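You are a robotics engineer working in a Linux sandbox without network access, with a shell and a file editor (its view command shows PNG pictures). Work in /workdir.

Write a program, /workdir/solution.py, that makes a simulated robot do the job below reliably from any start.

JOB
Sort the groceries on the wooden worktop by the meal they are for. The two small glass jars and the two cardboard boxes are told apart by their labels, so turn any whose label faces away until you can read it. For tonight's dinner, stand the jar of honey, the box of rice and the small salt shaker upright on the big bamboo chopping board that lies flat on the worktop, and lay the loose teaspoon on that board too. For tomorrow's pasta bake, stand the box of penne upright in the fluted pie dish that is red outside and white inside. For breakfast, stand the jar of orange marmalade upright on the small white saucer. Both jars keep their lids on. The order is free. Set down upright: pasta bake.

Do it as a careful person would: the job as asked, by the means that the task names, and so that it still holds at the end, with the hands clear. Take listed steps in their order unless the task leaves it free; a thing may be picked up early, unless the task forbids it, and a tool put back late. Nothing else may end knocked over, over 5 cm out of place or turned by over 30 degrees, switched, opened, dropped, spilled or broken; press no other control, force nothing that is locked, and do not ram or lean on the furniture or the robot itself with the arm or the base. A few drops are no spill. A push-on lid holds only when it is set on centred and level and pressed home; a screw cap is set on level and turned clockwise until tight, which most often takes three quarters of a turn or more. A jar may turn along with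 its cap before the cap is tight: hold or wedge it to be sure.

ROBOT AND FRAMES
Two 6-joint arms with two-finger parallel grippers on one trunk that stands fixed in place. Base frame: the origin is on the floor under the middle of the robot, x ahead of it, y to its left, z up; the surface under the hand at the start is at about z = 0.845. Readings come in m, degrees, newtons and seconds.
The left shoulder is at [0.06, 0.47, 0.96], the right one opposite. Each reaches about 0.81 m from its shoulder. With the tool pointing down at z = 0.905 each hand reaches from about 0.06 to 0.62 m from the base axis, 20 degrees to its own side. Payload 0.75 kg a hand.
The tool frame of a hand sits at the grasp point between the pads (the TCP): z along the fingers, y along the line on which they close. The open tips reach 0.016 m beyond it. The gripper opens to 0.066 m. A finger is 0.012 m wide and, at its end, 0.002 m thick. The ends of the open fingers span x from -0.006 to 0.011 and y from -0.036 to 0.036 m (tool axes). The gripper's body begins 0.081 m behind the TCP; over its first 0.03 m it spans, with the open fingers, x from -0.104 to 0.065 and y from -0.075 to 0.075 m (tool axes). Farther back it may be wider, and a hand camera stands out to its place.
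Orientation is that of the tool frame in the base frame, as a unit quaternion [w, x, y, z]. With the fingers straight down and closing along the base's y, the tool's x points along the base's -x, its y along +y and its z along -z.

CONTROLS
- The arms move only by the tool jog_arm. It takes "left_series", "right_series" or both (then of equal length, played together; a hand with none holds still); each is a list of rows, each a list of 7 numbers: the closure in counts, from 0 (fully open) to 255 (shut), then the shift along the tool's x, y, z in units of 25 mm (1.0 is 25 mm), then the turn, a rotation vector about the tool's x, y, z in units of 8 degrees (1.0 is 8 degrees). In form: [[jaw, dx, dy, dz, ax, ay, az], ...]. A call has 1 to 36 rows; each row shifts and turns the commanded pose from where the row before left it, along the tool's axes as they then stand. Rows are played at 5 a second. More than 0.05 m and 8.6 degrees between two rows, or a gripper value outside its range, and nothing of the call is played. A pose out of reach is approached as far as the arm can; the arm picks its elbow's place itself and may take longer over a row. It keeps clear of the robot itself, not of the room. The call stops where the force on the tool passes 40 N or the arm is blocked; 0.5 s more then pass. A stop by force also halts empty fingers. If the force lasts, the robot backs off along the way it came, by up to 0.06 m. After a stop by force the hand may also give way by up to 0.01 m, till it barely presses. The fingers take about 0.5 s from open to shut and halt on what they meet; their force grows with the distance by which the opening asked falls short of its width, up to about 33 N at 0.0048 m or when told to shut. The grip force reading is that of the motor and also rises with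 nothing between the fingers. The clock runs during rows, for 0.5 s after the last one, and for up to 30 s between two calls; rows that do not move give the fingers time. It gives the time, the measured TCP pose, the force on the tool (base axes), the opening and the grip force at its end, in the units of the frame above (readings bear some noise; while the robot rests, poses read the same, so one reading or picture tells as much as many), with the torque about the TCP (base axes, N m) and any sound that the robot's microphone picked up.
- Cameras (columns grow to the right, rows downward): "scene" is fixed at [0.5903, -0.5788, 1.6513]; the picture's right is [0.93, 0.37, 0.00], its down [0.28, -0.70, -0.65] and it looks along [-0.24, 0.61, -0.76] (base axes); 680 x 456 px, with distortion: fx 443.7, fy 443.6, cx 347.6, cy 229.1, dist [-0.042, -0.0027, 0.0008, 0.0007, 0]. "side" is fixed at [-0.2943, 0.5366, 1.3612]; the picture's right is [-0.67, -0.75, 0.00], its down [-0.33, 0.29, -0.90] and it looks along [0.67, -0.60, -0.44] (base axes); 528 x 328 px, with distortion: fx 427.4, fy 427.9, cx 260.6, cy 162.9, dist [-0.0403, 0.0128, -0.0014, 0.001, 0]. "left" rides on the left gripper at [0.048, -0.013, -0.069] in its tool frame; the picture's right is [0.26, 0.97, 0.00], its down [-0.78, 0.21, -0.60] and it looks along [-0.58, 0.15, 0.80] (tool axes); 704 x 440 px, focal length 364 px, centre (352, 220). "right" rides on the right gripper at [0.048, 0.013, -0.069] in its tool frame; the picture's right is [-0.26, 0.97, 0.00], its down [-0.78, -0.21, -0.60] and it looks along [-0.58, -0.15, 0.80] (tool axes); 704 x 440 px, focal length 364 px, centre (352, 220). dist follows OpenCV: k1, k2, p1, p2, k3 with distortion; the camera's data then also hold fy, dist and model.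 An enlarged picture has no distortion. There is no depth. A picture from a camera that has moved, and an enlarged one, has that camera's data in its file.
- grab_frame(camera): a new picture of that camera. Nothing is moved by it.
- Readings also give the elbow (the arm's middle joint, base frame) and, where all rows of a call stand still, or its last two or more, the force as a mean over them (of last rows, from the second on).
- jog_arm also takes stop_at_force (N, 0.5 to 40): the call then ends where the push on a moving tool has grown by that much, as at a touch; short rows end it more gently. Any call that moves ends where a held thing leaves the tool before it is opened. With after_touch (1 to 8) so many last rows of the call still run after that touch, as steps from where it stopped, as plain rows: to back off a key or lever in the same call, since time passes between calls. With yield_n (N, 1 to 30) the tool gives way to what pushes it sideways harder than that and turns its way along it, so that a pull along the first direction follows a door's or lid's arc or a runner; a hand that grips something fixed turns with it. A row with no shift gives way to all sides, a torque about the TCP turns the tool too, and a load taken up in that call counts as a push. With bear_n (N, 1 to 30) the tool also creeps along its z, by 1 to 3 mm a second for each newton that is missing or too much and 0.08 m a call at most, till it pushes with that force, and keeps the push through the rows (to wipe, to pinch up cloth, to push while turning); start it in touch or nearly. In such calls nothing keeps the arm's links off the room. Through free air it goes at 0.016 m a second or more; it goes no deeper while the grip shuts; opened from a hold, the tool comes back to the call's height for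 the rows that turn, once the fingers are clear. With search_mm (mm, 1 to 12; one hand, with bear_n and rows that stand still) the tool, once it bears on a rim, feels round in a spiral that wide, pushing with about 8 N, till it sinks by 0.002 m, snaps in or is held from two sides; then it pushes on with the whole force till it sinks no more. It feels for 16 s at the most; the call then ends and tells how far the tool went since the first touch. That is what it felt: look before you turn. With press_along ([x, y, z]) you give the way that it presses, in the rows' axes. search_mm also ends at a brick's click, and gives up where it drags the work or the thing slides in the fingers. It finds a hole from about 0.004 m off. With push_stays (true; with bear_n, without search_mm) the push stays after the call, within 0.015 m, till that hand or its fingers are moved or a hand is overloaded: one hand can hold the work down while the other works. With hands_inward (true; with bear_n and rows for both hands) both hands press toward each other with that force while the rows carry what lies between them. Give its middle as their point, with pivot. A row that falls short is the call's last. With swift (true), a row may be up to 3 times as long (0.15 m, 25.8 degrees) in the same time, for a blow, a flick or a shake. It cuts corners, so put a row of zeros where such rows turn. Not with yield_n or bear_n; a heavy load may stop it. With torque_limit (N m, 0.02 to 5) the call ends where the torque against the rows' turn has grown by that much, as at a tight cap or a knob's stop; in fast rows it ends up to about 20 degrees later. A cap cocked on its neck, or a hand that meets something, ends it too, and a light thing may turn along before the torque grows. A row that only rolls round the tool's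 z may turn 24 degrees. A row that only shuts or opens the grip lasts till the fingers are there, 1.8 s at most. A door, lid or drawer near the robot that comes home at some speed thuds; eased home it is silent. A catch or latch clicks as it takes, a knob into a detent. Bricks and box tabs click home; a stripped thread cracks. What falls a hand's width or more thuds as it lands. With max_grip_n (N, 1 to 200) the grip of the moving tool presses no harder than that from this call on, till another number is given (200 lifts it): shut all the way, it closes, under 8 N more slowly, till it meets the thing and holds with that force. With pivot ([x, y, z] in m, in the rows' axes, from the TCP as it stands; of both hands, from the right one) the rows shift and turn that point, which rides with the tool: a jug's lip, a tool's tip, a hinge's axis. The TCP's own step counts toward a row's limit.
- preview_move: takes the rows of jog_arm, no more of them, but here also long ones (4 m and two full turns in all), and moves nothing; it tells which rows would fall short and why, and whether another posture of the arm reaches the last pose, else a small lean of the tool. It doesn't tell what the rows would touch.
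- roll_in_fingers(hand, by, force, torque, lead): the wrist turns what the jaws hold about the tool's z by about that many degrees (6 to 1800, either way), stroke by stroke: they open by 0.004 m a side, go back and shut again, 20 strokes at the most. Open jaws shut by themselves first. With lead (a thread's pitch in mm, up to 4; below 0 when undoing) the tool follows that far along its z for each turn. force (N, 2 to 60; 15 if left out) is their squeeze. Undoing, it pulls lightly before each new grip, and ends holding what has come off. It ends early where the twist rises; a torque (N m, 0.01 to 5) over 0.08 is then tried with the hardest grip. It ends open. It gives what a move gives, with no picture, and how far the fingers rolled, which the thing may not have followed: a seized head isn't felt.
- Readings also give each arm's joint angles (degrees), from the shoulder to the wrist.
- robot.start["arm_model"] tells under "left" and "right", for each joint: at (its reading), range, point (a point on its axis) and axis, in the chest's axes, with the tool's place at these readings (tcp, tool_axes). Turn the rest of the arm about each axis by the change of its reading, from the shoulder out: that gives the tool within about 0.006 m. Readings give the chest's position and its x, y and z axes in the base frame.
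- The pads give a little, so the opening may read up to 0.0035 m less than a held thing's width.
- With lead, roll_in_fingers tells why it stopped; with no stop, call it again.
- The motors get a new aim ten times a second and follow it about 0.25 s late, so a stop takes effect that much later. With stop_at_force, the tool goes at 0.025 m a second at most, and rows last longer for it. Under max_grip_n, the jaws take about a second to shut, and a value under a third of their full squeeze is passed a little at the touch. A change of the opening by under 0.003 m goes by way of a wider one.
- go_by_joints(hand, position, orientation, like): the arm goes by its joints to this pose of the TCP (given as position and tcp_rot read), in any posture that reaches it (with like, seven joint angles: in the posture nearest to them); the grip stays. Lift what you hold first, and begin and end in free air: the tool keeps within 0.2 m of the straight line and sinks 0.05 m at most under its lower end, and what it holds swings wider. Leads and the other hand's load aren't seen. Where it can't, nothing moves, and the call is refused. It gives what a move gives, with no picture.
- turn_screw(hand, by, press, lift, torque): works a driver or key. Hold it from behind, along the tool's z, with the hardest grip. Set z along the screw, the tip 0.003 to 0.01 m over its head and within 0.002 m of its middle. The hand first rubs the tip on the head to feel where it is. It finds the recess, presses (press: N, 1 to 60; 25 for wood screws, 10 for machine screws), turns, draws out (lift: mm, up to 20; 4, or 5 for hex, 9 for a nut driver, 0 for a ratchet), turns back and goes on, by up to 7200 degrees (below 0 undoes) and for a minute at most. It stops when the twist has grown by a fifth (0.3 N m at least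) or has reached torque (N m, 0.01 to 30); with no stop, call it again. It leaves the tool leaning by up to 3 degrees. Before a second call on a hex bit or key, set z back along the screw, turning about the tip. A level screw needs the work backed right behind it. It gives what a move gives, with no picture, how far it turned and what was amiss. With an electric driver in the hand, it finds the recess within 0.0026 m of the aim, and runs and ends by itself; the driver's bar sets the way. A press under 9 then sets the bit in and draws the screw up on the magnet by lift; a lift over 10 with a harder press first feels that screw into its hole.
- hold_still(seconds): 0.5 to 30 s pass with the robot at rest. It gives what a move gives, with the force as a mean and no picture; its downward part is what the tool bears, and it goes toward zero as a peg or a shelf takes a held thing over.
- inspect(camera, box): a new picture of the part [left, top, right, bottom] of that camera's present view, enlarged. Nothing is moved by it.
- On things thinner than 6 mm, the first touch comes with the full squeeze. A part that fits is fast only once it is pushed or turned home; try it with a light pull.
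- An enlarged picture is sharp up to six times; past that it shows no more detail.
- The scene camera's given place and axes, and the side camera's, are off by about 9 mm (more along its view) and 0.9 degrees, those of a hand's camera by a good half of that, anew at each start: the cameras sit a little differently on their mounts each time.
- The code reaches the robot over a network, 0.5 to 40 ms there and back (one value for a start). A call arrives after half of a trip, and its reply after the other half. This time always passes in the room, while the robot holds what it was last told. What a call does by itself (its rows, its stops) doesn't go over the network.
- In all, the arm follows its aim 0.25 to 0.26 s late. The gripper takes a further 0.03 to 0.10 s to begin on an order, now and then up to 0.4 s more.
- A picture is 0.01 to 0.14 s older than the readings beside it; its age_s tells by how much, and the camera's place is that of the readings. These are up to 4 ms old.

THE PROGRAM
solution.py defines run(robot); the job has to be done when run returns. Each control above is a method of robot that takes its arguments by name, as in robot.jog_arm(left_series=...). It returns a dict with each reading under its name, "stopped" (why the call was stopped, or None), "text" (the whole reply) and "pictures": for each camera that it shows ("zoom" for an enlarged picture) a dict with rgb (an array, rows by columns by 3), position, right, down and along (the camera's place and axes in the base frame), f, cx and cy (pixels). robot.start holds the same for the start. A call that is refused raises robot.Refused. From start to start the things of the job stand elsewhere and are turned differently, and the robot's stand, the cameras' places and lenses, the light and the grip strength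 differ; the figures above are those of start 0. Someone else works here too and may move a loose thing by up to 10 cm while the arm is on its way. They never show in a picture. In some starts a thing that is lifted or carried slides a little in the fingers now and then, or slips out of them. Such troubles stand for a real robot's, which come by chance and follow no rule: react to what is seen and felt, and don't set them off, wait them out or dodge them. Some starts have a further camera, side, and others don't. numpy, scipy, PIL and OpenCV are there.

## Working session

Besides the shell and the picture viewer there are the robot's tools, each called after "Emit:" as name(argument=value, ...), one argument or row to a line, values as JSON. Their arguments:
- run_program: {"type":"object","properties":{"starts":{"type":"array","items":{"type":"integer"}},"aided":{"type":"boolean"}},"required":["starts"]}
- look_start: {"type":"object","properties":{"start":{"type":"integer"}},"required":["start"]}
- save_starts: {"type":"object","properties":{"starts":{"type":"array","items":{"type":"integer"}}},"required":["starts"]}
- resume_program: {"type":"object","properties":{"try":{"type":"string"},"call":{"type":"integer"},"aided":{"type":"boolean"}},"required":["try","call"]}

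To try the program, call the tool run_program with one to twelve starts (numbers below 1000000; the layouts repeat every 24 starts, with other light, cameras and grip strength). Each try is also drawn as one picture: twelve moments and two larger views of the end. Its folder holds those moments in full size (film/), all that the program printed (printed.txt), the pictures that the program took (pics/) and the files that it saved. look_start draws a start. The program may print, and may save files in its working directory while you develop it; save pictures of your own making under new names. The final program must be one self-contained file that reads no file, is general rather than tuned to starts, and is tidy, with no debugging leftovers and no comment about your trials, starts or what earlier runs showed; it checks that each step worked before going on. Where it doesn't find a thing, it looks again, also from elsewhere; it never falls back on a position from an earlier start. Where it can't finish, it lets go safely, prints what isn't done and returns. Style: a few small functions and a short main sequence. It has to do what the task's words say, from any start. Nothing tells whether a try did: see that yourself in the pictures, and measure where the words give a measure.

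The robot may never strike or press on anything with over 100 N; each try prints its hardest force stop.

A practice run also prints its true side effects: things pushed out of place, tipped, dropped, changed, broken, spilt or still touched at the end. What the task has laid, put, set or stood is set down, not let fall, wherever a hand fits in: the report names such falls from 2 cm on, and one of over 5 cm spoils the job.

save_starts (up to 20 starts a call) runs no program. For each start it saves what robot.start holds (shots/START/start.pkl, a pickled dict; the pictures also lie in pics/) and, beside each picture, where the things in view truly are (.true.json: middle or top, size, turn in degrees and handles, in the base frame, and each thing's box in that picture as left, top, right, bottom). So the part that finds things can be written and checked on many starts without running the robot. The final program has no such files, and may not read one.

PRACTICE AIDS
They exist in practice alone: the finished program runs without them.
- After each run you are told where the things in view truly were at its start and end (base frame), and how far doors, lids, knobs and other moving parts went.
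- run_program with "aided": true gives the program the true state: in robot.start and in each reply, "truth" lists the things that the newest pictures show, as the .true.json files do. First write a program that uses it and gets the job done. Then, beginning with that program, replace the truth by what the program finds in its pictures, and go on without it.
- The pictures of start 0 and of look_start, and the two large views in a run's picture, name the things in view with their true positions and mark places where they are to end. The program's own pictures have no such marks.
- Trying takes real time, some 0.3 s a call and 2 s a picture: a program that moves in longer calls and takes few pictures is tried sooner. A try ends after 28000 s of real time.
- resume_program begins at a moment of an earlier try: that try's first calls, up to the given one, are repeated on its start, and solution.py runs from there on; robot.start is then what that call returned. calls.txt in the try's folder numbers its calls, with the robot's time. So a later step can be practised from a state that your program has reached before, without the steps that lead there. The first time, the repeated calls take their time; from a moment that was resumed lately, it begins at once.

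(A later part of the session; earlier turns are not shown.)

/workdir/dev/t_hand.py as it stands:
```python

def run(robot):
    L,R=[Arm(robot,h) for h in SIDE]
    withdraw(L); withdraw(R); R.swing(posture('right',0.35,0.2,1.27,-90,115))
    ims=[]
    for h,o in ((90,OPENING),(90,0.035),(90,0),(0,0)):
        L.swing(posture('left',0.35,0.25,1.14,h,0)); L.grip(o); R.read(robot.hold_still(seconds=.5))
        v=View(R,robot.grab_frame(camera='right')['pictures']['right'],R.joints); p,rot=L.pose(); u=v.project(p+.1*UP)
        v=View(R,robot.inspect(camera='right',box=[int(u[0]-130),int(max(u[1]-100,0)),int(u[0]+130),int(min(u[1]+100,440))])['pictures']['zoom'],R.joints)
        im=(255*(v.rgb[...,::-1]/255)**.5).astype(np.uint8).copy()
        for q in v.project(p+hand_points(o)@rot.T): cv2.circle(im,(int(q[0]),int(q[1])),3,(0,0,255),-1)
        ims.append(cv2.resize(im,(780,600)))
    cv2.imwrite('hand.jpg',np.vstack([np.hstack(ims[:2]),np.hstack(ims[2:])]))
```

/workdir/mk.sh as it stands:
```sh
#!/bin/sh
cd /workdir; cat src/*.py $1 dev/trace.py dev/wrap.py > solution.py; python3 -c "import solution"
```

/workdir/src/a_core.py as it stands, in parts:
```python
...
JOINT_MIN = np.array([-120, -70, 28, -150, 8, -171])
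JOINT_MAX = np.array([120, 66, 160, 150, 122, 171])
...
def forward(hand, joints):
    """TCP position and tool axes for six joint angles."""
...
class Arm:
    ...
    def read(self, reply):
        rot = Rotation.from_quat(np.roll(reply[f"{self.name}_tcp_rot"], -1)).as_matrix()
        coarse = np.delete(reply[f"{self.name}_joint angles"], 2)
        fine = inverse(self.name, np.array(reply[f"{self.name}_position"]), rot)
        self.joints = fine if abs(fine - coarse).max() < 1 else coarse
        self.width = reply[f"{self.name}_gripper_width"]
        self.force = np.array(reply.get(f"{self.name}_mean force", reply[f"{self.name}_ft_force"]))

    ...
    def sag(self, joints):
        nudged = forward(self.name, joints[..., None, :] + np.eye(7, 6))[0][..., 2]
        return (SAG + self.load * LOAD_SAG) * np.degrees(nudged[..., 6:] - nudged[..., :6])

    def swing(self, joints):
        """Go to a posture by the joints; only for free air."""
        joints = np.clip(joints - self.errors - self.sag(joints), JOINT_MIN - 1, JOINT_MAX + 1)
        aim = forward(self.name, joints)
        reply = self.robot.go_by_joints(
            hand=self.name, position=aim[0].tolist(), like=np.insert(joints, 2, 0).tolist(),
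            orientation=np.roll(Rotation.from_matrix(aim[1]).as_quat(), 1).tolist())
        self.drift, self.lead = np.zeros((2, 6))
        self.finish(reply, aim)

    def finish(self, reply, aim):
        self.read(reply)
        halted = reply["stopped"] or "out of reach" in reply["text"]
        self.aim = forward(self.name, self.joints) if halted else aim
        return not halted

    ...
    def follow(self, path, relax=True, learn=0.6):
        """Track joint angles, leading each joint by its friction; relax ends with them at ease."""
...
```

```bash
cd /workdir; python3 - <<'E'
p='src/a_core.py'; s=open(p).read()
old=s[s.index("    def swing(self"):s.index("    def finish(self")]
new='''    def swing(self, goal):
        """Go to a posture by the joints, or in an arch if that is refused; only for free air."""
        joints = np.clip(goal - self.errors - self.sag(goal), JOINT_MIN - 1, JOINT_MAX + 1)
        aim = forward(self.name, joints)
        self.drift, self.lead = np.zeros((2, 6))
        try:
            self.finish(self.robot.go_by_joints(
                hand=self.name, position=aim[0].tolist(), like=np.insert(joints, 2, 0).tolist(),
                orientation=np.roll(Rotation.from_matrix(aim[1]).as_quat(), 1).tolist()), aim)
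        except self.robot.Refused:
            path = np.linspace(self.joints + self.errors, goal, 36)
            path[:, 1] -= 15 * np.sin(np.linspace(0, np.pi, 36))
            self.follow(path, relax=False, learn=0)

'''
s=s.replace(old,new); open(p,'w').write(s)
E
./mk.sh dev/t_hand.py
```

```text
(no output)
```

Emit:
run_program(
  starts=[0],
  aided=true,
)

```text
start 0: the program ran to its end; ended at 30 s after 24 calls; force stops 0; side effects: none; picture: runs/013_start0/film.png
truly, at the start (base frame, m): honey jar middle [0.346, 0.219, 0.893], turned -96.0 degrees; bamboo chopping board middle [0.59, 0.22, 0.854], turned -90.0 degrees; fragrant rice box middle [0.336, 0.334, 0.93], turned -77.0 degrees; salt shaker middle [0.341, 0.06, 0.889], turned -16.0 degrees; teaspoon middle [0.239, 0.139, 0.852], turned -67.0 degrees; pasta box middle [0.433, -0.104, 0.94], turned 92.0 degrees; pie dish middle [0.622, -0.107, 0.867], turned 179.0 degrees; orange marmalade jar middle [0.293, -0.242, 0.896], turned 141.0 degrees; saucer middle [0.272, -0.069, 0.855], turned -7.0 degrees; lid middle [0.346, 0.219, 0.937], turned -96.0 degrees; lid middle [0.293, -0.242, 0.944], turned 141.0 degrees; sponge middle [0.52, -0.32, 0.861]; egg middle [0.3, 0.61, 0.866], turned -90.0 degrees
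truly, at the end (base frame, m): honey jar middle [0.346, 0.219, 0.893], turned -96.0 degrees; bamboo chopping board middle [0.59, 0.22, 0.854], turned -90.0 degrees; fragrant rice box middle [0.336, 0.334, 0.93], turned -77.0 degrees; salt shaker middle [0.341, 0.06, 0.889], turned -16.0 degrees; teaspoon middle [0.239, 0.139, 0.852], turned -67.0 degrees; pasta box middle [0.433, -0.104, 0.94], turned 92.0 degrees; pie dish middle [0.622, -0.107, 0.867], turned 179.0 degrees; orange marmalade jar middle [0.293, -0.242, 0.896], turned 141.0 degrees; saucer middle [0.272, -0.069, 0.855], turned -7.0 degrees; lid middle [0.346, 0.219, 0.937], turned -96.0 degrees; lid middle [0.293, -0.242, 0.944], turned 141.0 degrees; spray bottle trigger middle [0.515, -0.458, 1.07], turned to -0.0 degrees (shut 0.0, open 20.0)
truly, parts that move: spray bottle trigger turns from 0 (shut) to 20 (open) degrees: -0 at the start, -0 to -0 on the way, -0 at the end
real s 26 cpu 3
```

View /workdir/runs/013_start0/hand.jpg

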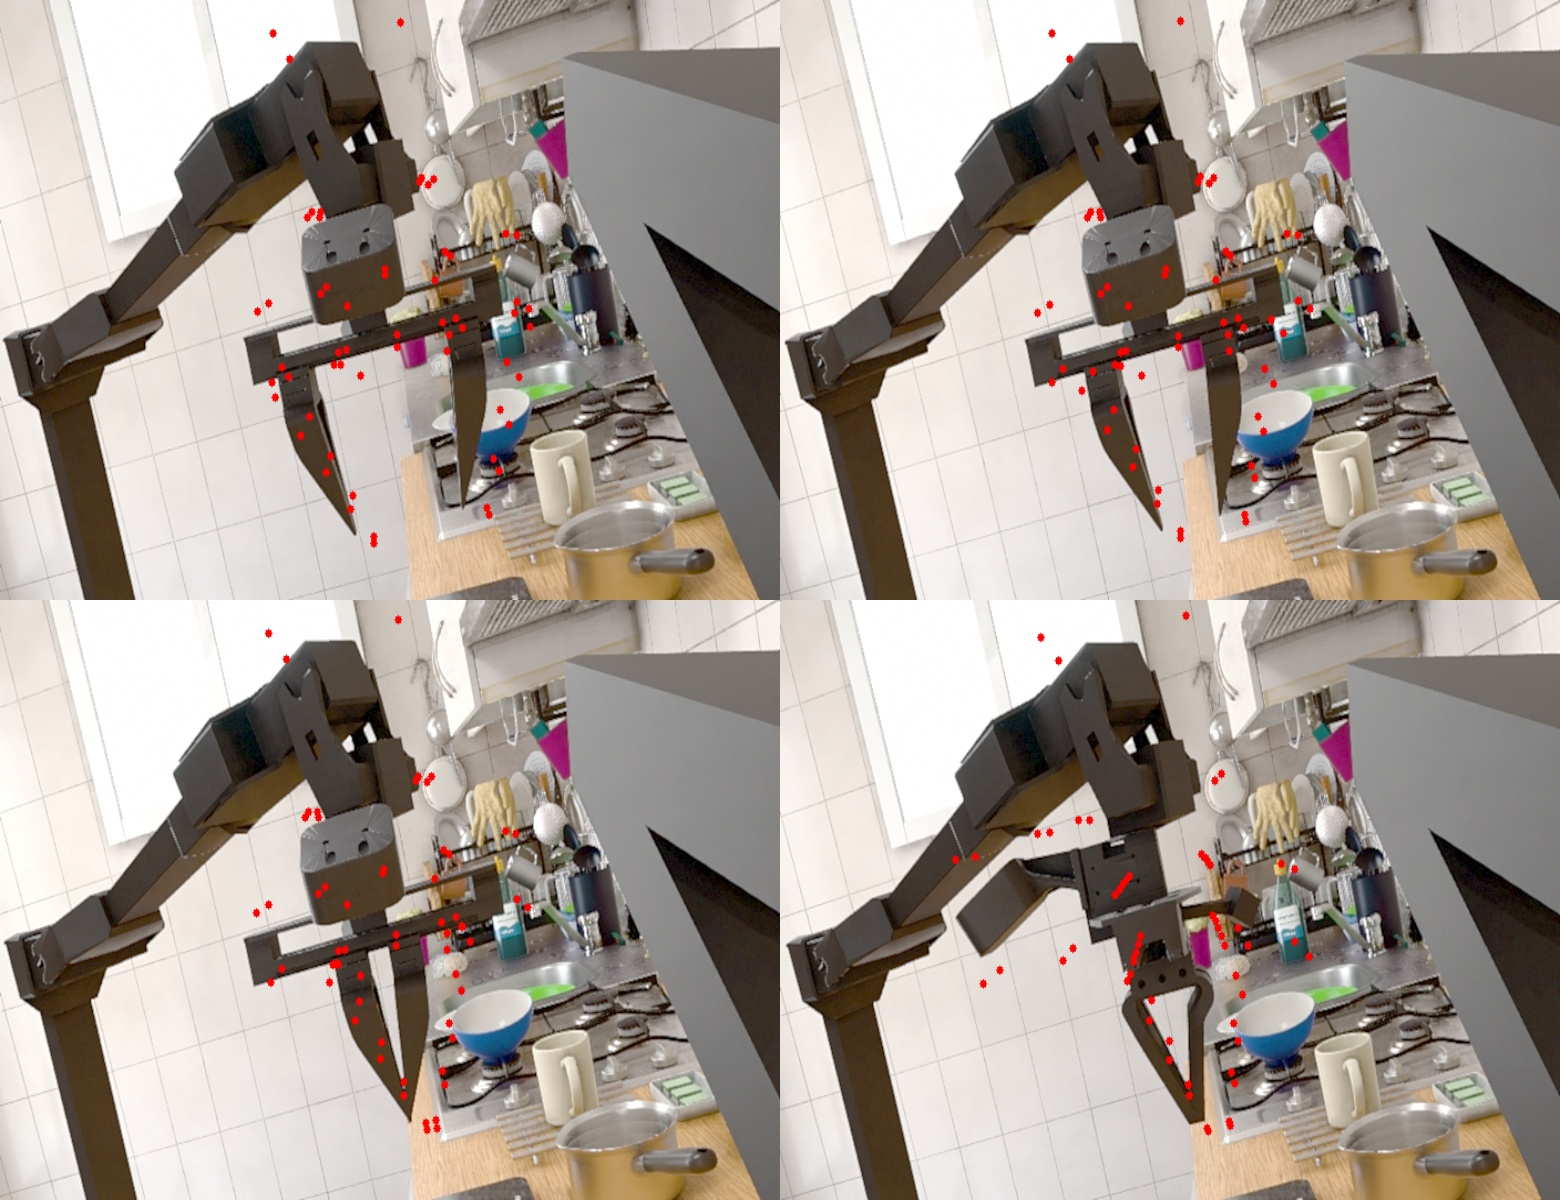

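```bash
cd /workdir && ls && cat mk.sh && wc -l src/*.py && cat src/a_core.py
```

```text
dev
mk.sh
pics
runs
shots
solution.py
src
start0
trace.txt
view
#!/bin/sh
cd /workdir; cat src/*.py $1 dev/trace.py dev/wrap.py > solution.py; python3 -c "import solution"
  389 src/a_core.py
  267 src/b_things.py
  200 src/c_plan.py
  258 src/d_job.py
 1114 total
"""Sort the groceries on the worktop by the meal they are for.

The hand cameras are calibrated on the fingers and on the grain of the worktop. Things are
found in views from above, measured again from close by, carried low and set down by touch.
"""
import itertools
from dataclasses import dataclass, replace

import cv2
import numpy as np
from scipy import ndimage
from scipy.optimize import least_squares
from scipy.spatial.transform import Rotation

TABLE = 0.845
BOARD_HEIGHT = 0.018
UP = np.array([0.0, 0.0, 1.0])


class Setback(Exception):
    """A step did not work out; the job goes on after a fresh look."""


# ---------------------------------------------------------------- kinematics

SIDE = {"left": -1, "right": 1}
UPPER_ARM, FOREARM, HAND, ELBOW_SET = 0.30585, 0.3, 0.1997, 11.23
JOINT_MIN = np.array([-120, -70, 28, -150, 8, -171])
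JOINT_MAX = np.array([120, 66, 160, 150, 122, 171])


def spin(axis, degrees):
    """Rotation matrices about the x (0), y (1) or z (2) axis."""
    angle = np.radians(degrees)
    rot = np.zeros(np.shape(angle) + (3, 3))
    i, k = (axis + 1) % 3, (axis + 2) % 3
    rot[..., axis, axis] = 1
    rot[..., i, i] = rot[..., k, k] = np.cos(angle)
    rot[..., k, i], rot[..., i, k] = np.sin(angle), -np.sin(angle)
    return rot


def tool_axes(heading, lean):
    """Fingers closing level and leaning from straight down toward heading, camera on top."""
    return spin(2, np.add(heading, 180)) @ spin(1, np.add(lean, 180))


def wrap(degrees, period=360):
    return (degrees + period / 2) % period - period / 2


def bearing(vector):
    return np.degrees(np.arctan2(vector[..., 1], vector[..., 0]))


def shoulder(hand):
    return np.array([0.06, -0.47 * SIDE[hand], 0.96])


def forward(hand, joints):
    """TCP position and tool axes for six joint angles."""
    waist, lift, elbow, roll, bend, twist = np.moveaxis(joints, -1, 0)
    base = spin(2, SIDE[hand] * waist)
    upper, fore = base @ spin(1, lift + ELBOW_SET), base @ spin(1, lift + elbow)
    rot = fore @ spin(2, SIDE[hand] * roll) @ spin(1, bend) @ spin(2, SIDE[hand] * twist)
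    return shoulder(hand) + (UPPER_ARM * upper + FOREARM * fore + HAND * rot)[..., 2], rot


def inverse(hand, pos, rot):
    """Joint angles for TCP poses, NaN where the arm is too short."""
    wrist = pos - HAND * rot[..., 2] - shoulder(hand)
    span = np.linalg.norm(wrist, axis=-1)
    with np.errstate(invalid="ignore"):
        slope, near, far = np.degrees(np.arccos([
            wrist[..., 2] / span,
            (span**2 + UPPER_ARM**2 - FOREARM**2) / (2 * span * UPPER_ARM),
            (span**2 + FOREARM**2 - UPPER_ARM**2) / (2 * span * FOREARM)]))
    rest = spin(1, -slope - far) @ spin(2, -bearing(wrist)) @ rot
    return np.stack([
        SIDE[hand] * bearing(wrist), slope - near - ELBOW_SET, near + far + ELBOW_SET,
        SIDE[hand] * bearing(rest[..., 2]), np.degrees(np.arccos(rest[..., 2, 2].clip(-1, 1))),
        SIDE[hand] * bearing(rest[..., 2, :] * [-1, 1, 1])], -1)


def reachable(joints):
    return ((joints > JOINT_MIN) & (joints < JOINT_MAX)).all(-1)


def straight(start, end, step, turn_step):
    """Poses along the straight line between two poses, both ends included."""
    turn = Rotation.from_matrix(end[1] @ start[1].T).as_rotvec(degrees=True)
    count = max(np.linalg.norm(end[0] - start[0]) / step, np.linalg.norm(turn) / turn_step)
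    share = np.linspace(0, 1, int(count) + 2)[:, None]
    return (start[0] + share * (end[0] - start[0]),
            Rotation.from_rotvec(share * turn, degrees=True).as_matrix() @ start[1])


def way_up(hand, joints):
    """Joint angles that lift the hand over everything: straight up, else by the shoulder."""
    path = [joints]
    while (pose := forward(hand, path[-1]))[0][2] < TABLE + 0.32 and len(path) < 40:
        step = inverse(hand, pose[0] + 0.025 * UP, pose[1])
        smooth = reachable(step) and step[2] > 50 and abs(step - path[-1]).max() < 10
        path.append(step if smooth else path[-1] - [0, 2.5, 0, 0, 0, 0])


# ---------------------------------------------------------------- pictures

OPENING = 0.0662
# Outline of an open finger as its camera sees it (tool axes): back, tip and inner edge.
FINGER_EDGES = np.array([[[16.06, 48.84, -20], [9.85, 36.26, 10]],
                         [[8, 32.56, 13.83], [1, 32.56, 13.83]],
                         [[-1.94, 32.93, 10], [-16.13, 36.79, -30]]]) / 1000
FINGER_SHAPE = np.array([[22.3, 61.4, -50], [9.6, 34.6, 13.9], [9.6, 32.5, 13.9],
                         [-0.6, 32.5, 13.9], [-30.3, 40.7, -70], [-10, 80, -70]]) / 1000
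JOINT_OFFSET = np.array([0.7, 0.7, 0.7, 3.0, 3.0, 3.0])
JOINT_PLAY = np.array([0.12, 0.12, 0.15, 0.4, 0.4, 0.4])


def ramp(value, zero, one):
    return np.clip((value - zero) / (one - zero), 0, 1)


def colour_classes(rgb):
    """How much each pixel looks like each kind of surface, from 0 to 1."""
    smooth = cv2.GaussianBlur(rgb.astype(np.float32) / 255, (0, 0), 0.7)
    hue, sat, val = cv2.split(cv2.cvtColor(smooth, cv2.COLOR_RGB2HSV))
    yellow = (smooth[..., 1] - smooth[..., 2]) / (smooth[..., 0] + 0.01)
    gold = np.maximum(ramp(yellow, 0.42, 0.52), ramp(hue, 35, 41) * ramp(sat, 0.3, 0.45))
    gold *= ramp(hue, 62, 54) * ramp(val, 0.25, 0.4)
    grey = ramp(sat, 0.46, 0.26) * ramp(val, 0.1, 0.2)
    ink = ramp(sat, 0.2, 0.35) * ramp(val, 0.1, 0.16)
    green = ink * ramp(hue, 60, 75) * ramp(hue, 140, 125)
    teal = ink * ramp(hue, 135, 150) * ramp(hue, 215, 200)
    white = ramp(sat, 0.42, 0.26) * ramp(val, 0.3, 0.5)
    wood = ramp(abs(hue - 30), 10, 6) * ramp(abs(sat - 0.6), 0.26, 0.18) * ramp(val, 0.25, 0.35)
    orange = ramp(abs(hue - 26), 12, 8) * ramp(sat, 0.4, 0.65) * ramp(val, 0.2, 0.3)
    return {"gold": gold, "grey": grey, "white": white, "green": green, "teal": teal,
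            "card": np.minimum(white + green + teal, 1), "dark": ramp(val, 0.6, 0.35),
            "wood": wood, "bright": 3 * val, "orange": orange}


class View:
    """A hand camera's picture, placed by the joint readings plus their estimated errors."""

    def __init__(self, arm, picture, joints):
        self.arm, self.rgb, self.joints, self.width = arm, picture["rgb"], joints, arm.width
        self.focal, self.centre = picture["f"], np.array([picture["cx"], picture["cy"]]) - 0.5
        self.place(arm.errors)
        self.classes = colour_classes(self.rgb)
        self.clear = self.beside_fingers()
        self.read_grain()

    def place(self, errors):
        self.errors = errors
        self.tcp, self.tool = forward(self.arm.name, self.joints + errors)
        self.pos, self.rot = self.tcp + self.tool @ self.arm.eye[0], self.tool @ self.arm.eye[1]

    def project(self, points):
        local = (points - self.pos) @ self.rot
        return self.centre + self.focal * local[..., :2] / np.maximum(local[..., 2:], 1e-3)

    def beside_fingers(self):
        mask = np.ones(self.rgb.shape[:2], np.float32)
        for side in (1, -1):
            finger = (FINGER_SHAPE - [0, (OPENING - self.width) / 2, 0]) * [1, side, 1]
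            cv2.fillPoly(mask, [self.project(self.tcp + finger @ self.tool.T).astype(np.int32)], 0)
        return cv2.erode(mask, np.ones((9, 9)), borderValue=0)

    def read_grain(self):
        """Lay the picture flat to find features of the wood; the board's grain runs crosswise."""
        cells = np.c_[[0, 0.001, 0], [0.001, 0, 0], [0.15, -0.65, TABLE] - self.pos]
        warp = np.c_[self.focal * np.eye(3, 2), [*self.centre, 1]] @ self.rot.T @ cells
        grey = cv2.cvtColor(self.rgb, cv2.COLOR_RGB2GRAY)
        grey = cv2.GaussianBlur(grey, (0, 0), 0.0003 * self.focal / (self.pos[2] - TABLE))
        wood = np.uint8(cv2.blur(self.classes["wood"] * self.clear, (9, 9)) > 0.8)
        grey, wood = (cv2.warpPerspective(a, np.linalg.inv(warp), (1300, 800)) for a in (grey, wood))
        ahead, aside = np.abs(np.gradient(cv2.GaussianBlur(np.float32(grey), (0, 0), 1)))
        bamboo = np.float32(cv2.GaussianBlur(np.sign(aside - ahead) * wood, (0, 0), 10) > 0)
        self.classes["bamboo"] = self.classes["wood"] * cv2.warpPerspective(
            bamboo, warp, self.clear.shape[::-1])
        points, self.descriptors = cv2.SIFT_create(2500, 3, 0.01, 20).detectAndCompute(grey, wood)
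        spots = np.array([[p.pt[0] - 0.25, p.pt[1] - 0.25, 1] for p in points]).reshape(-1, 3)
        self.rays = spots @ cells.T @ self.rot
        self.levels = TABLE + BOARD_HEIGHT * bamboo[tuple(spots[:, 1::-1].T.astype(int))]

    def grain_places(self):
        """Where the features lie, and how far away: x, y and range."""
        rays = self.rays @ self.rot.T
        rays *= (self.levels[:, None] - self.pos[2]) / rays[:, 2:]
        return np.c_[self.pos[:2] + rays[:, :2], np.linalg.norm(rays, axis=1)]


def grid(step, z, xs, ys):
    return np.stack(np.meshgrid(np.arange(*xs, step), np.arange(*ys, step), z, indexing="ij"),
                    -1)[:, :, 0]


def sample(image, pixels):
    return cv2.remap(image, np.clip(pixels, -9, 9999).astype(np.float32), None, cv2.INTER_LINEAR)


def eye_from_fingers(pictures, eye):
    """The camera's true place on the hand, from the outline of the open fingers."""
    red = np.percentile([p["rgb"][..., 0] for p in pictures], 75, axis=0)
    labels, _ = ndimage.label(red > 110)
    room = labels == np.bincount(labels[labels > 0]).argmax()
    distance = np.where(room, ndimage.distance_transform_edt(room) - 0.5,
                        0.5 - ndimage.distance_transform_edt(~room))
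    points = np.linspace(FINGER_EDGES[:, 0], FINGER_EDGES[:, 1], 30).reshape(-1, 3)
    points = np.vstack([points, points * [1, -1, 1]])
    focal, centre = pictures[0]["f"], [pictures[0]["cy"] - 0.5, pictures[0]["cx"] - 0.5]

    def moved(change):
        return eye[0] + change[:3], Rotation.from_rotvec(change[3:]).as_matrix() @ eye[1]

    def misfit(change, stiffness):
        pos, rot = moved(change)
        local = (points - pos) @ rot
        pixels = centre + focal * local[:, 1::-1] / local[:, 2:]
        off = ndimage.map_coordinates(distance, pixels.T, order=1, mode="nearest")
        return np.r_[off, change[3:] * stiffness]

    rough = least_squares(misfit, np.zeros(6), x_scale=0.01, args=(1e4,))
    return moved(least_squares(misfit, rough.x, x_scale=0.01, loss="soft_l1", args=(100,)).x)


def match_grain(one, other, gate):
    """Indices of the grain features that two views share."""
    if min(len(one.rays), len(other.rays)) >= 12:
        found = cv2.BFMatcher().knnMatch(one.descriptors, other.descriptors, 2)
        pairs = np.array([(a.queryIdx, a.trainIdx) for a, b in found
                          if a.distance < 0.85 * b.distance], int).reshape(-1, 2)
        here, there = one.grain_places()[pairs[:, 0], :2], other.grain_places()[pairs[:, 1], :2]
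        near = np.linalg.norm(here - there, axis=1) < gate
        if near.sum() >= 12:
            _, agree = cv2.findHomography(1000 * here[near], 1000 * there[near], cv2.RANSAC, 1.5)
            if agree is not None and agree.sum() >= 12:
                return pairs[near][agree.ravel() > 0].T
    return np.zeros((2, 0), int)


def grain_slopes(view):
    """How a view's features move on the worktop for each degree of joint error."""
    errors, places, slopes = view.errors, view.grain_places(), []
    for nudge in 0.01 * np.eye(6):
        view.place(errors + nudge)
        slopes.append((view.grain_places() - places) / 0.01)
    view.place(errors)
    return np.stack(slopes, -1)


def register(views, anchors, spread, gate):
    """Adjust the views' joint errors till their wood grain agrees, also with the anchors'."""
    every = views + anchors
    links = [(i, k, *match_grain(every[i], every[k], gate))
             for i in range(len(views)) for k in range(i + 1, len(every))]
    prior, first, size = np.linalg.inv(spread), np.ravel([v.errors for v in views]), len(spread)
    change = np.zeros(size)
    for tolerance in np.geomspace(gate / 2, 0.0005, 12):
        places, slopes = [v.grain_places() for v in every], [grain_slopes(v) for v in views]
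        slopes += [np.zeros((len(v.rays), 3, 6)) for v in anchors]
        normal, pull = np.zeros((6 * len(every),) * 2), np.zeros(6 * len(every))
        for i, k, mine, theirs in links:
            ranges = places[i][mine, 2:] + places[k][theirs, 2:]
            gap = (places[i][mine, :2] - places[k][theirs, :2]) / ranges
            slope = np.concatenate([slopes[i][mine], slopes[k][theirs] * [[-1], [-1], [1]]], -1)
            slope = (slope[:, :2] - gap[..., None] * slope[:, 2:]) / ranges[..., None]
            weight = 2e6 / (1 + (gap**2).sum(1) / tolerance**2) / (1 + len(mine) / 20)
            index = np.r_[6 * i:6 * i + 6, 6 * k:6 * k + 6]
            normal[np.ix_(index, index)] += np.einsum("n,nij,nik->jk", weight, slope, slope)
            pull[index] -= np.einsum("n,nij,ni->j", weight, slope, gap)
        change += np.linalg.solve(normal[:size, :size] + prior, pull[:size] - prior @ change)
        for view, errors in zip(views, (first + change).reshape(-1, 6)):
            view.place(errors)
    return sum(len(link[2]) for link in links)


# ---------------------------------------------------------------- arms

SAG = np.array([0, 2.3, 1.0, 1.2, 1.2, 0])       # degrees for each m of lever
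LOAD_SAG = np.array([0, 2.1, 2.4, 8, 8, 0])      # the same for each kg held
FRICTION = np.array([0.2, 0.5, 0.33, 0.22, 0.22, 0.25])  # degrees by which a joint trails its aim
SHUT = 255


class Arm:
    """One arm, moved in true poses: joint errors, sag and friction are allowed for."""

    def __init__(self, robot, name):
        self.robot, self.name = robot, name
        self.errors, self.drift, self.lead = np.zeros((3, 6))
        self.jaw, self.load = 0, 0.0
        self.read(robot.start)
        self.aim = pos, rot = forward(name, self.joints)
        camera = robot.start["pictures"][name]
        axes = Rotation.from_matrix(np.transpose([camera[k] for k in ("right", "down", "along")]))
        self.eye = rot.T @ (camera["position"] - pos), rot.T @ axes.as_matrix()

    def read(self, reply):
        rot = Rotation.from_quat(np.roll(reply[f"{self.name}_tcp_rot"], -1)).as_matrix()
        coarse = np.delete(reply[f"{self.name}_joint angles"], 2)
        fine = inverse(self.name, np.array(reply[f"{self.name}_position"]), rot)
        self.joints = fine if abs(fine - coarse).max() < 1 else coarse
        self.width = reply[f"{self.name}_gripper_width"]
        self.force = np.array(reply.get(f"{self.name}_mean force", reply[f"{self.name}_ft_force"]))

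    def pose(self):
        return forward(self.name, self.joints + self.errors)

    def sag(self, joints):
        nudged = forward(self.name, joints[..., None, :] + np.eye(7, 6))[0][..., 2]
        return (SAG + self.load * LOAD_SAG) * np.degrees(nudged[..., 6:] - nudged[..., :6])

    def swing(self, goal):
        """Go to a posture by the joints, or in an arch if that is refused; only for free air."""
        joints = np.clip(goal - self.errors - self.sag(goal), JOINT_MIN - 1, JOINT_MAX + 1)
        aim = forward(self.name, joints)
        self.drift, self.lead = np.zeros((2, 6))
        try:
            self.finish(self.robot.go_by_joints(
                hand=self.name, position=aim[0].tolist(), like=np.insert(joints, 2, 0).tolist(),
                orientation=np.roll(Rotation.from_matrix(aim[1]).as_quat(), 1).tolist()), aim)
        except self.robot.Refused:
            path = np.linspace(self.joints + self.errors, goal, 36)
            path[:, 1] -= 15 * np.sin(np.linspace(0, np.pi, 36))
            self.follow(path, relax=False, learn=0)

    def finish(self, reply, aim):
        self.read(reply)
        halted = reply["stopped"] or "out of reach" in reply["text"]
        self.aim = forward(self.name, self.joints) if halted else aim
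        return not halted

    def play(self, joints):
        """Aim at these joint angles in turn, five a second. False if that was cut short."""
        aims = [self.aim]
        for aim in zip(*forward(self.name, joints)):
            aims += list(zip(*straight(aims[-1], aim, 0.045, 8)))[1:]
        rows = [[self.jaw, *((pos - old_pos) @ old_rot / 0.025).tolist(),
                 *(Rotation.from_matrix(old_rot.T @ rot).as_rotvec(degrees=True) / 8).tolist()]
                for (old_pos, old_rot), (pos, rot) in zip(aims, aims[1:])]
        for first in range(0, len(rows), 36):
            reply = self.robot.jog_arm(**{f"{self.name}_series": rows[first:first + 36]})
            if not self.finish(reply, aims[:first + 37][-1]):
                return False
        return True

    def follow(self, path, relax=True, learn=0.6):
        """Track joint angles, leading each joint by its friction; relax ends with them at ease."""
        joints = path - self.errors
        if np.isnan(joints).any() or abs(np.diff(joints, axis=0)).max() > 90:
            raise Setback(f"the {self.name} arm cannot reach along its way")
        sag = self.sag(joints)
        easy = joints - sag - self.drift
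        lead, aims = self.lead, []
        for move, rest, weight in zip(np.diff(joints, axis=0), easy[1:], abs(sag[1:])):
            lead = np.clip(lead + move / 0.1, -1, 1)
            aims.append(rest + lead * (FRICTION + 0.45 * weight))
        self.lead = np.zeros(6) if relax else lead
        done = self.play(np.array(aims + [aims[-1], easy[-1]] * relax))
        if done:
            self.drift = np.clip(self.drift + learn * (self.joints - joints[-1]), -1.5, 1.5)
        return done

    def move(self, pos, rot, step=0.02):
        return self.follow(inverse(self.name, *straight(self.pose(), (pos, rot), step, 5)))

    def grip(self, opening):
        jaw = round(SHUT * (1 - opening / OPENING))
        if jaw != self.jaw:
            self.jaw = jaw
            self.read(self.robot.jog_arm(**{f"{self.name}_series": [[jaw, 0, 0, 0, 0, 0, 0]] * 3}))

    def picture(self):
        self.read(self.robot.hold_still(seconds=0.5))
        return self.robot.grab_frame(camera=self.name)["pictures"][self.name]


# Poses of the left hand as x, y, z, heading and lean; those of the right are mirrored.
LOW_LOOKOUTS = [(0.17, 0.06, 1.14, 165, 0), (0.43, 0.35, 1.15, 78, 0), (0.17, 0.3, 1.14, 160, 0)]
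LOOKOUTS = [(0.29, 0.13, 1.33, -25, 55), (0.35, 0.31, 1.35, 10, 45), (0.39, 0.24, 1.35, -15, 50),
            (0.44, 0.36, 1.33, -40, 50), (0.38, 0.38, 1.33, -65, 55), (0.34, 0.45, 1.31, -40, 55)]
REST = LOOKOUTS[-1]


def posture(hand, x, y, z, heading, lean):
    return inverse(hand, np.array([x, -SIDE[hand] * y, z]), tool_axes(-SIDE[hand] * heading, lean))
```

```bash
cd /workdir && cat src/b_things.py
```

```text
# ---------------------------------------------------------------- things

def rings(*profile):
    """Points of a round body from (radius, height) pairs."""
    round_ = spin(2, np.arange(0, 360, 6))[..., 0]
    return np.vstack([radius * round_ + height * UP for radius, height in profile])


def slab(length, width, *heights):
    return np.array(list(itertools.product((-length / 2, length / 2), (-width / 2, width / 2),
                                           heights)))


@dataclass(eq=False)
class Thing:
    name: str
    form: str
    size: tuple
    parts: list             # convex parts as (colour class, points)
    ink: str = None         # colour class of the lower part of its label
    floor: float = 0.0      # height at which things stand on it
    pos: np.ndarray = None  # middle of its foot
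    yaw: float = 0.0        # way of its length; for a jar, the way its label faces
    match: float = 0.0

    @property
    def round(self):
        return self.size[0] == self.size[1]

    def placed(self, points):
        return self.pos + points @ spin(2, self.yaw).T

    def hull(self):
        length, width, height = self.size
        if self.round:
            return rings((width / 2, 0), (width / 2, height))
        return slab(length, width, 0, height)

    def beyond_rim(self, points):
        """Level distance from its footprint, negative inside."""
        local = abs((points - self.pos) @ spin(2, self.yaw))[..., :2]
        if self.round:
            return np.linalg.norm(local, axis=-1) - self.size[0] / 2
        over = local - np.array(self.size[:2]) / 2
        return np.linalg.norm(over.clip(0), axis=-1) + over.max(-1).clip(max=0)

    def distance(self, points):
        beside = self.beyond_rim(points)
        top = np.interp(beside, (-0.035, -0.015), (self.floor or self.size[2], self.size[2]))
        above = points[..., 2] - self.pos[2] - top
        return np.hypot(beside.clip(0), above.clip(0)) + np.maximum(beside, above).clip(max=0)


def carton(name, length, width, height, mouth, ink):
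    parts = [("dark", slab(*mouth, height + 0.001)),
             ("card", slab(length - 0.003, width - 0.003, 0.002, height - 0.02))]
    return Thing(name, "box", (length, width, height), parts, ink)


def jar(name, width, height, lid, ink):
    parts = [("gold", rings((lid / 2, height - 0.014), (lid / 2, height - 0.0015)))]
    return Thing(name, "jar", (width, width, height), parts, ink)


SPOON_BOWL = rings((1, 0.01)) * [0.0225, 0.0145, 1] + [0.0475, 0, 0]
SPOON_HANDLE = np.array([[-0.07, -0.005, 0.003], [-0.07, 0.005, 0.003],
                         [0.025, -0.0025, 0.012], [0.025, 0.0025, 0.012]])
# Tall things come first, as they hide the others.
KINDS = [
    carton("penne", 0.122, 0.056, 0.19, (0.105, 0.04), "green"),
    carton("rice", 0.115, 0.048, 0.17, (0.103, 0.034), "teal"),
    jar("marmalade", 0.072, 0.106, 0.061, "orange"),
    jar("honey", 0.07, 0.099, 0.0598, "white"),
    Thing("pie dish", "base", (0.253, 0.253, 0.045), [("white", rings((0.126, 0.045)))], floor=0.008),
    Thing("saucer", "base", (0.149, 0.149, 0.02), [("white", rings((0.075, 0.02)))], floor=0.008),
    Thing("salt", "shaker", (0.042, 0.042, 0.088),
          [("grey", rings((0.0155, 0.077), (0.013, 0.084), (0.004, 0.088))),
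           ("grey", rings((0.0195, 0.008), (0.0165, 0.05)))]),
    Thing("board", "base", (0.36, 0.238, BOARD_HEIGHT),
          [("bamboo", slab(0.35, 0.238, BOARD_HEIGHT)), ("bright", slab(0.36, 0.238, BOARD_HEIGHT))],
          floor=BOARD_HEIGHT),
    Thing("teaspoon", "spoon", (0.14, 0.029, 0.014), [("grey", SPOON_BOWL), ("grey", SPOON_HANDLE)]),
]


def floor_height(points, things):
    """Height of what a thing would stand on at these places."""
    height = np.full(points.shape[:-1], TABLE)
    for base in things:
        if base.floor:
            height = np.where(base.beyond_rim(points) < 0, TABLE + base.floor, height)
    return height


def silhouette(thing, view):
    mask = np.zeros(view.clear.shape, np.float32)
    pixels = view.project(thing.placed(thing.hull())).clip(-9999, 9999).astype(np.int32)
    return cv2.fillConvexPoly(mask, cv2.convexHull(pixels), 1)


def outline(thing, points, view):
    """Points along a part's outline in a view, with their outward directions in the picture."""
    corners = thing.placed(points)
    corners = corners[cv2.convexHull(view.project(corners).astype(np.float32),
                                     returnPoints=False).ravel()]
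    corners = np.vstack([corners, corners[:1]])
    run_up = np.r_[0, np.linalg.norm(np.diff(corners, axis=0), axis=1).cumsum()]
    at = (np.arange(80) + 0.5) / 80 * run_up[-1]
    along = np.diff(view.project(corners), axis=0)[np.searchsorted(run_up, at) - 1]
    outward = along[:, ::-1] * [1, -1] / np.linalg.norm(along, axis=1, keepdims=True)
    return np.transpose([np.interp(at, run_up, c) for c in corners.T]), outward


def edge_evidence(thing, view, clear, reach):
    """For outline points: the edge strength at 41 offsets, and the offset for a change of pose."""
    for colour, points in thing.parts:
        spots, outward = outline(thing, points, view)
        pixels = view.project(spots)
        stride = np.maximum(reach / 12 * view.focal / np.linalg.norm(spots - view.pos, axis=1), 0.5)
        line = pixels[:, None] + np.arange(-25, 26)[:, None] * (stride[:, None] * outward)[:, None]
        seen = sample(clear, line)[:, 18:33].min(1) > 0.9
        strength = ndimage.correlate1d(sample(view.classes[colour], line),
                                       [0.2] * 5 + [0] + [-0.2] * 5)
        strength *= ndimage.minimum_filter1d(sample(clear, line), 11)
        motions = [*np.eye(3), np.radians(np.cross(UP, spots - thing.pos))]
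        shifts = [((view.project(spots + 1e-4 * m) - pixels) * outward).sum(1) / 1e-4 / stride
                  for m in motions]
        yield strength[seen, 5:-5].clip(0), np.transpose(shifts)[seen]


def fit(thing, views, masks=None, reach=0.01, free_height=False):
    """Shift and turn a thing till its outline lies on the edges in the views."""
    masks = masks or [view.clear for view in views]
    for span in (reach, reach / 2, reach / 5, reach / 15):
        found = [e for v, m in zip(views, masks) for e in edge_evidence(thing, v, m, span)]
        strength, shifts = (np.vstack(column) for column in zip(*found))
        if len(strength) < 15:
            return replace(thing, match=0.0)
        steps = np.linspace(-span, span, 9)
        turns = [0] if thing.round else np.degrees(steps / (thing.size[0] / 2))
        changes = np.array(list(itertools.product(steps, steps, steps if free_height else [0], turns)))
        offsets = changes @ shifts.T + 20
        rows = np.broadcast_to(np.arange(len(strength)), offsets.shape)
        scores = sample(strength, np.stack([offsets, rows], -1)).mean(1)
        best = changes[scores.argmax()]
        thing = replace(thing, pos=thing.pos + best[:3], yaw=thing.yaw + best[3], match=scores.max())
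    return thing


CELL = 0.0025


def stencils(kind, yaw):
    """For each part, a filter that weighs its footprint against a band around it."""
    half = int(np.hypot(*kind.size[:2]) / 2 / CELL) + 7
    for colour, points in kind.parts:
        cells = (points @ spin(2, yaw).T)[:, 1::-1] / CELL + half
        inside = cv2.fillConvexPoly(np.zeros((2 * half + 1,) * 2, np.float32),
                                    cv2.convexHull(cells.round().astype(np.int32)), 1)
        band = cv2.dilate(inside, cv2.getStructuringElement(cv2.MORPH_ELLIPSE, (11, 11))) - inside
        contrast = 0.5 if colour in ("card", "bright") else 1
        yield inside / inside.sum() - contrast * band / band.sum()


def candidates(kind, views, masks, bases):
    """The few places where the views agree best with a kind of thing."""
    cells = grid(CELL, TABLE, (0.13, 0.95), (-0.58, 0.62))
    cells[..., 2] = floor_height(cells, bases)
    layers = []
    for colour, points in kind.parts:
        pixels = [view.project(cells + points[:, 2].mean() * UP) for view in views]
        votes = sum(sample(v.classes[colour] * m, p) for v, m, p in zip(views, masks, pixels))
        layers.append(votes / (sum(sample(m, p) for m, p in zip(masks, pixels)) + 0.3))
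    yaws = [0] if kind.round else range(0, 360 if kind.form == "spoon" else 180, 6)
    scores = np.array([np.min([cv2.filter2D(layer, -1, stencil) for layer, stencil
                               in zip(layers, stencils(kind, yaw))], 0) for yaw in yaws])
    best = scores.max(0)
    peaks = np.argwhere(best == ndimage.maximum_filter(best, 21))
    for i, k in peaks[np.argsort(-best[tuple(peaks.T)])[:4]]:
        yield replace(kind, pos=cells[i, k], yaw=yaws[scores[:, i, k].argmax()], match=best[i, k])


def masked(views, things):
    """For each view, the part that neither the fingers nor these things hide."""
    return [view.clear * np.prod([1 - cv2.dilate(silhouette(thing, view), np.ones((5, 5)))
                                  for thing in things if thing.name != "board"], 0, np.float32)
            for view in views]


def search(kind, views, masks, bases, taken):
    """The best match for a kind of thing at a place not yet taken, or None."""
    options = [(0.06, None)]
    for rough in candidates(kind, views, masks, bases):
        if all(other.beyond_rim(rough.pos) > 0 for other in taken if other.form == kind.form):
            thing = fit(rough, views, masks, free_height=kind.form == "jar")
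            height_agrees = ramp(abs(thing.pos[2] - rough.pos[2]), 0.016, 0.002)
            options.append((rough.match * thing.match * height_agrees, thing))
    thing = max(options, key=lambda option: option[0])[1]
    if thing and thing.form == "jar":
        thing.yaw = label_direction(thing, views, masks)
    return thing


def track(views, expected):
    """Those of the expected things that the views confirm, by name."""
    found = {}
    for name in (kind.name for kind in KINDS if kind.name in expected):
        thing = fit(expected[name], views, masked(views, found.values()))
        if thing.match > (0.22 if thing.form == "box" else 0.3):
            found[name] = thing
    return found


def find(views, expected):
    """All things of the job that the views show, by name."""
    kept, found = track(views, expected), {}
    for kind in KINDS:
        bases = [] if kind.floor else (kept | found).values()
        thing = kept.get(kind.name) or search(kind, views, masked(views, found.values()), bases,
                                              kept.values())
        if thing:
            found[kind.name] = thing
    for thing in found.values():
        if not thing.floor:
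            thing.pos[2] = floor_height(thing.pos, found.values())
    return found


def paint(spots, normals, colour, views, masks):
    """How well points of a surface are seen, and that weight times their colour class."""
    seen = painted = 0
    for view, mask in zip(views, masks):
        pixels, sight = view.project(spots), view.pos - spots
        distance = np.linalg.norm(sight, axis=-1)
        weight = sample(mask, pixels) * ramp((normals * sight).sum(-1) / distance, 0.2, 0.6)
        seen += weight
        painted += weight * sample(view.classes[colour], pixels)
    return seen, painted


def label_direction(jar_, views, masks):
    angles = np.arange(0, 360, 5)
    normals = spin(2, angles)[:, None, :, 0]
    spots = jar_.pos + normals * jar_.size[0] / 2 + np.linspace(0.04, 0.054, 5)[:, None] * UP
    seen, white = (a.sum(1) for a in paint(spots, normals, "white", views, masks))
    label = np.interp(abs(wrap(angles - angles[:, None])), (0, 90, 110, 180), (1.3, 1, -1, -1.3))
    return angles[(label @ ((white - 0.35 * seen) / (seen + 1))).argmax()]


def read_label(thing, views, masks):
    """The name that a box's or jar's label shows, or None if it cannot be read."""
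    if thing.form == "jar":
        normals = spin(2, np.arange(-40, 41, 5))[:, None, :, 0]
        spots = normals * thing.size[0] / 2
    else:
        normals = np.repeat([[[0, 1, 0]], [[0, -1, 0]]], 11, 0)
        spots = normals * thing.size[1] / 2
        spots[:, 0, 0] = np.tile(np.linspace(-0.05, 0.05, 11), 2)
    spots = thing.placed(spots + np.linspace(0.014, 0.03, 5)[:, None] * UP)
    shares = {}
    for kind in (kind for kind in KINDS if kind.form == thing.form):
        seen, inked = paint(spots, normals @ spin(2, thing.yaw).T, kind.ink, views, masks)
        shares[kind.name] = inked.sum() / (seen.sum() + 10)
    less, more = sorted(shares, key=shares.get)
    return more if shares[more] > shares[less] + 0.15 else None
```

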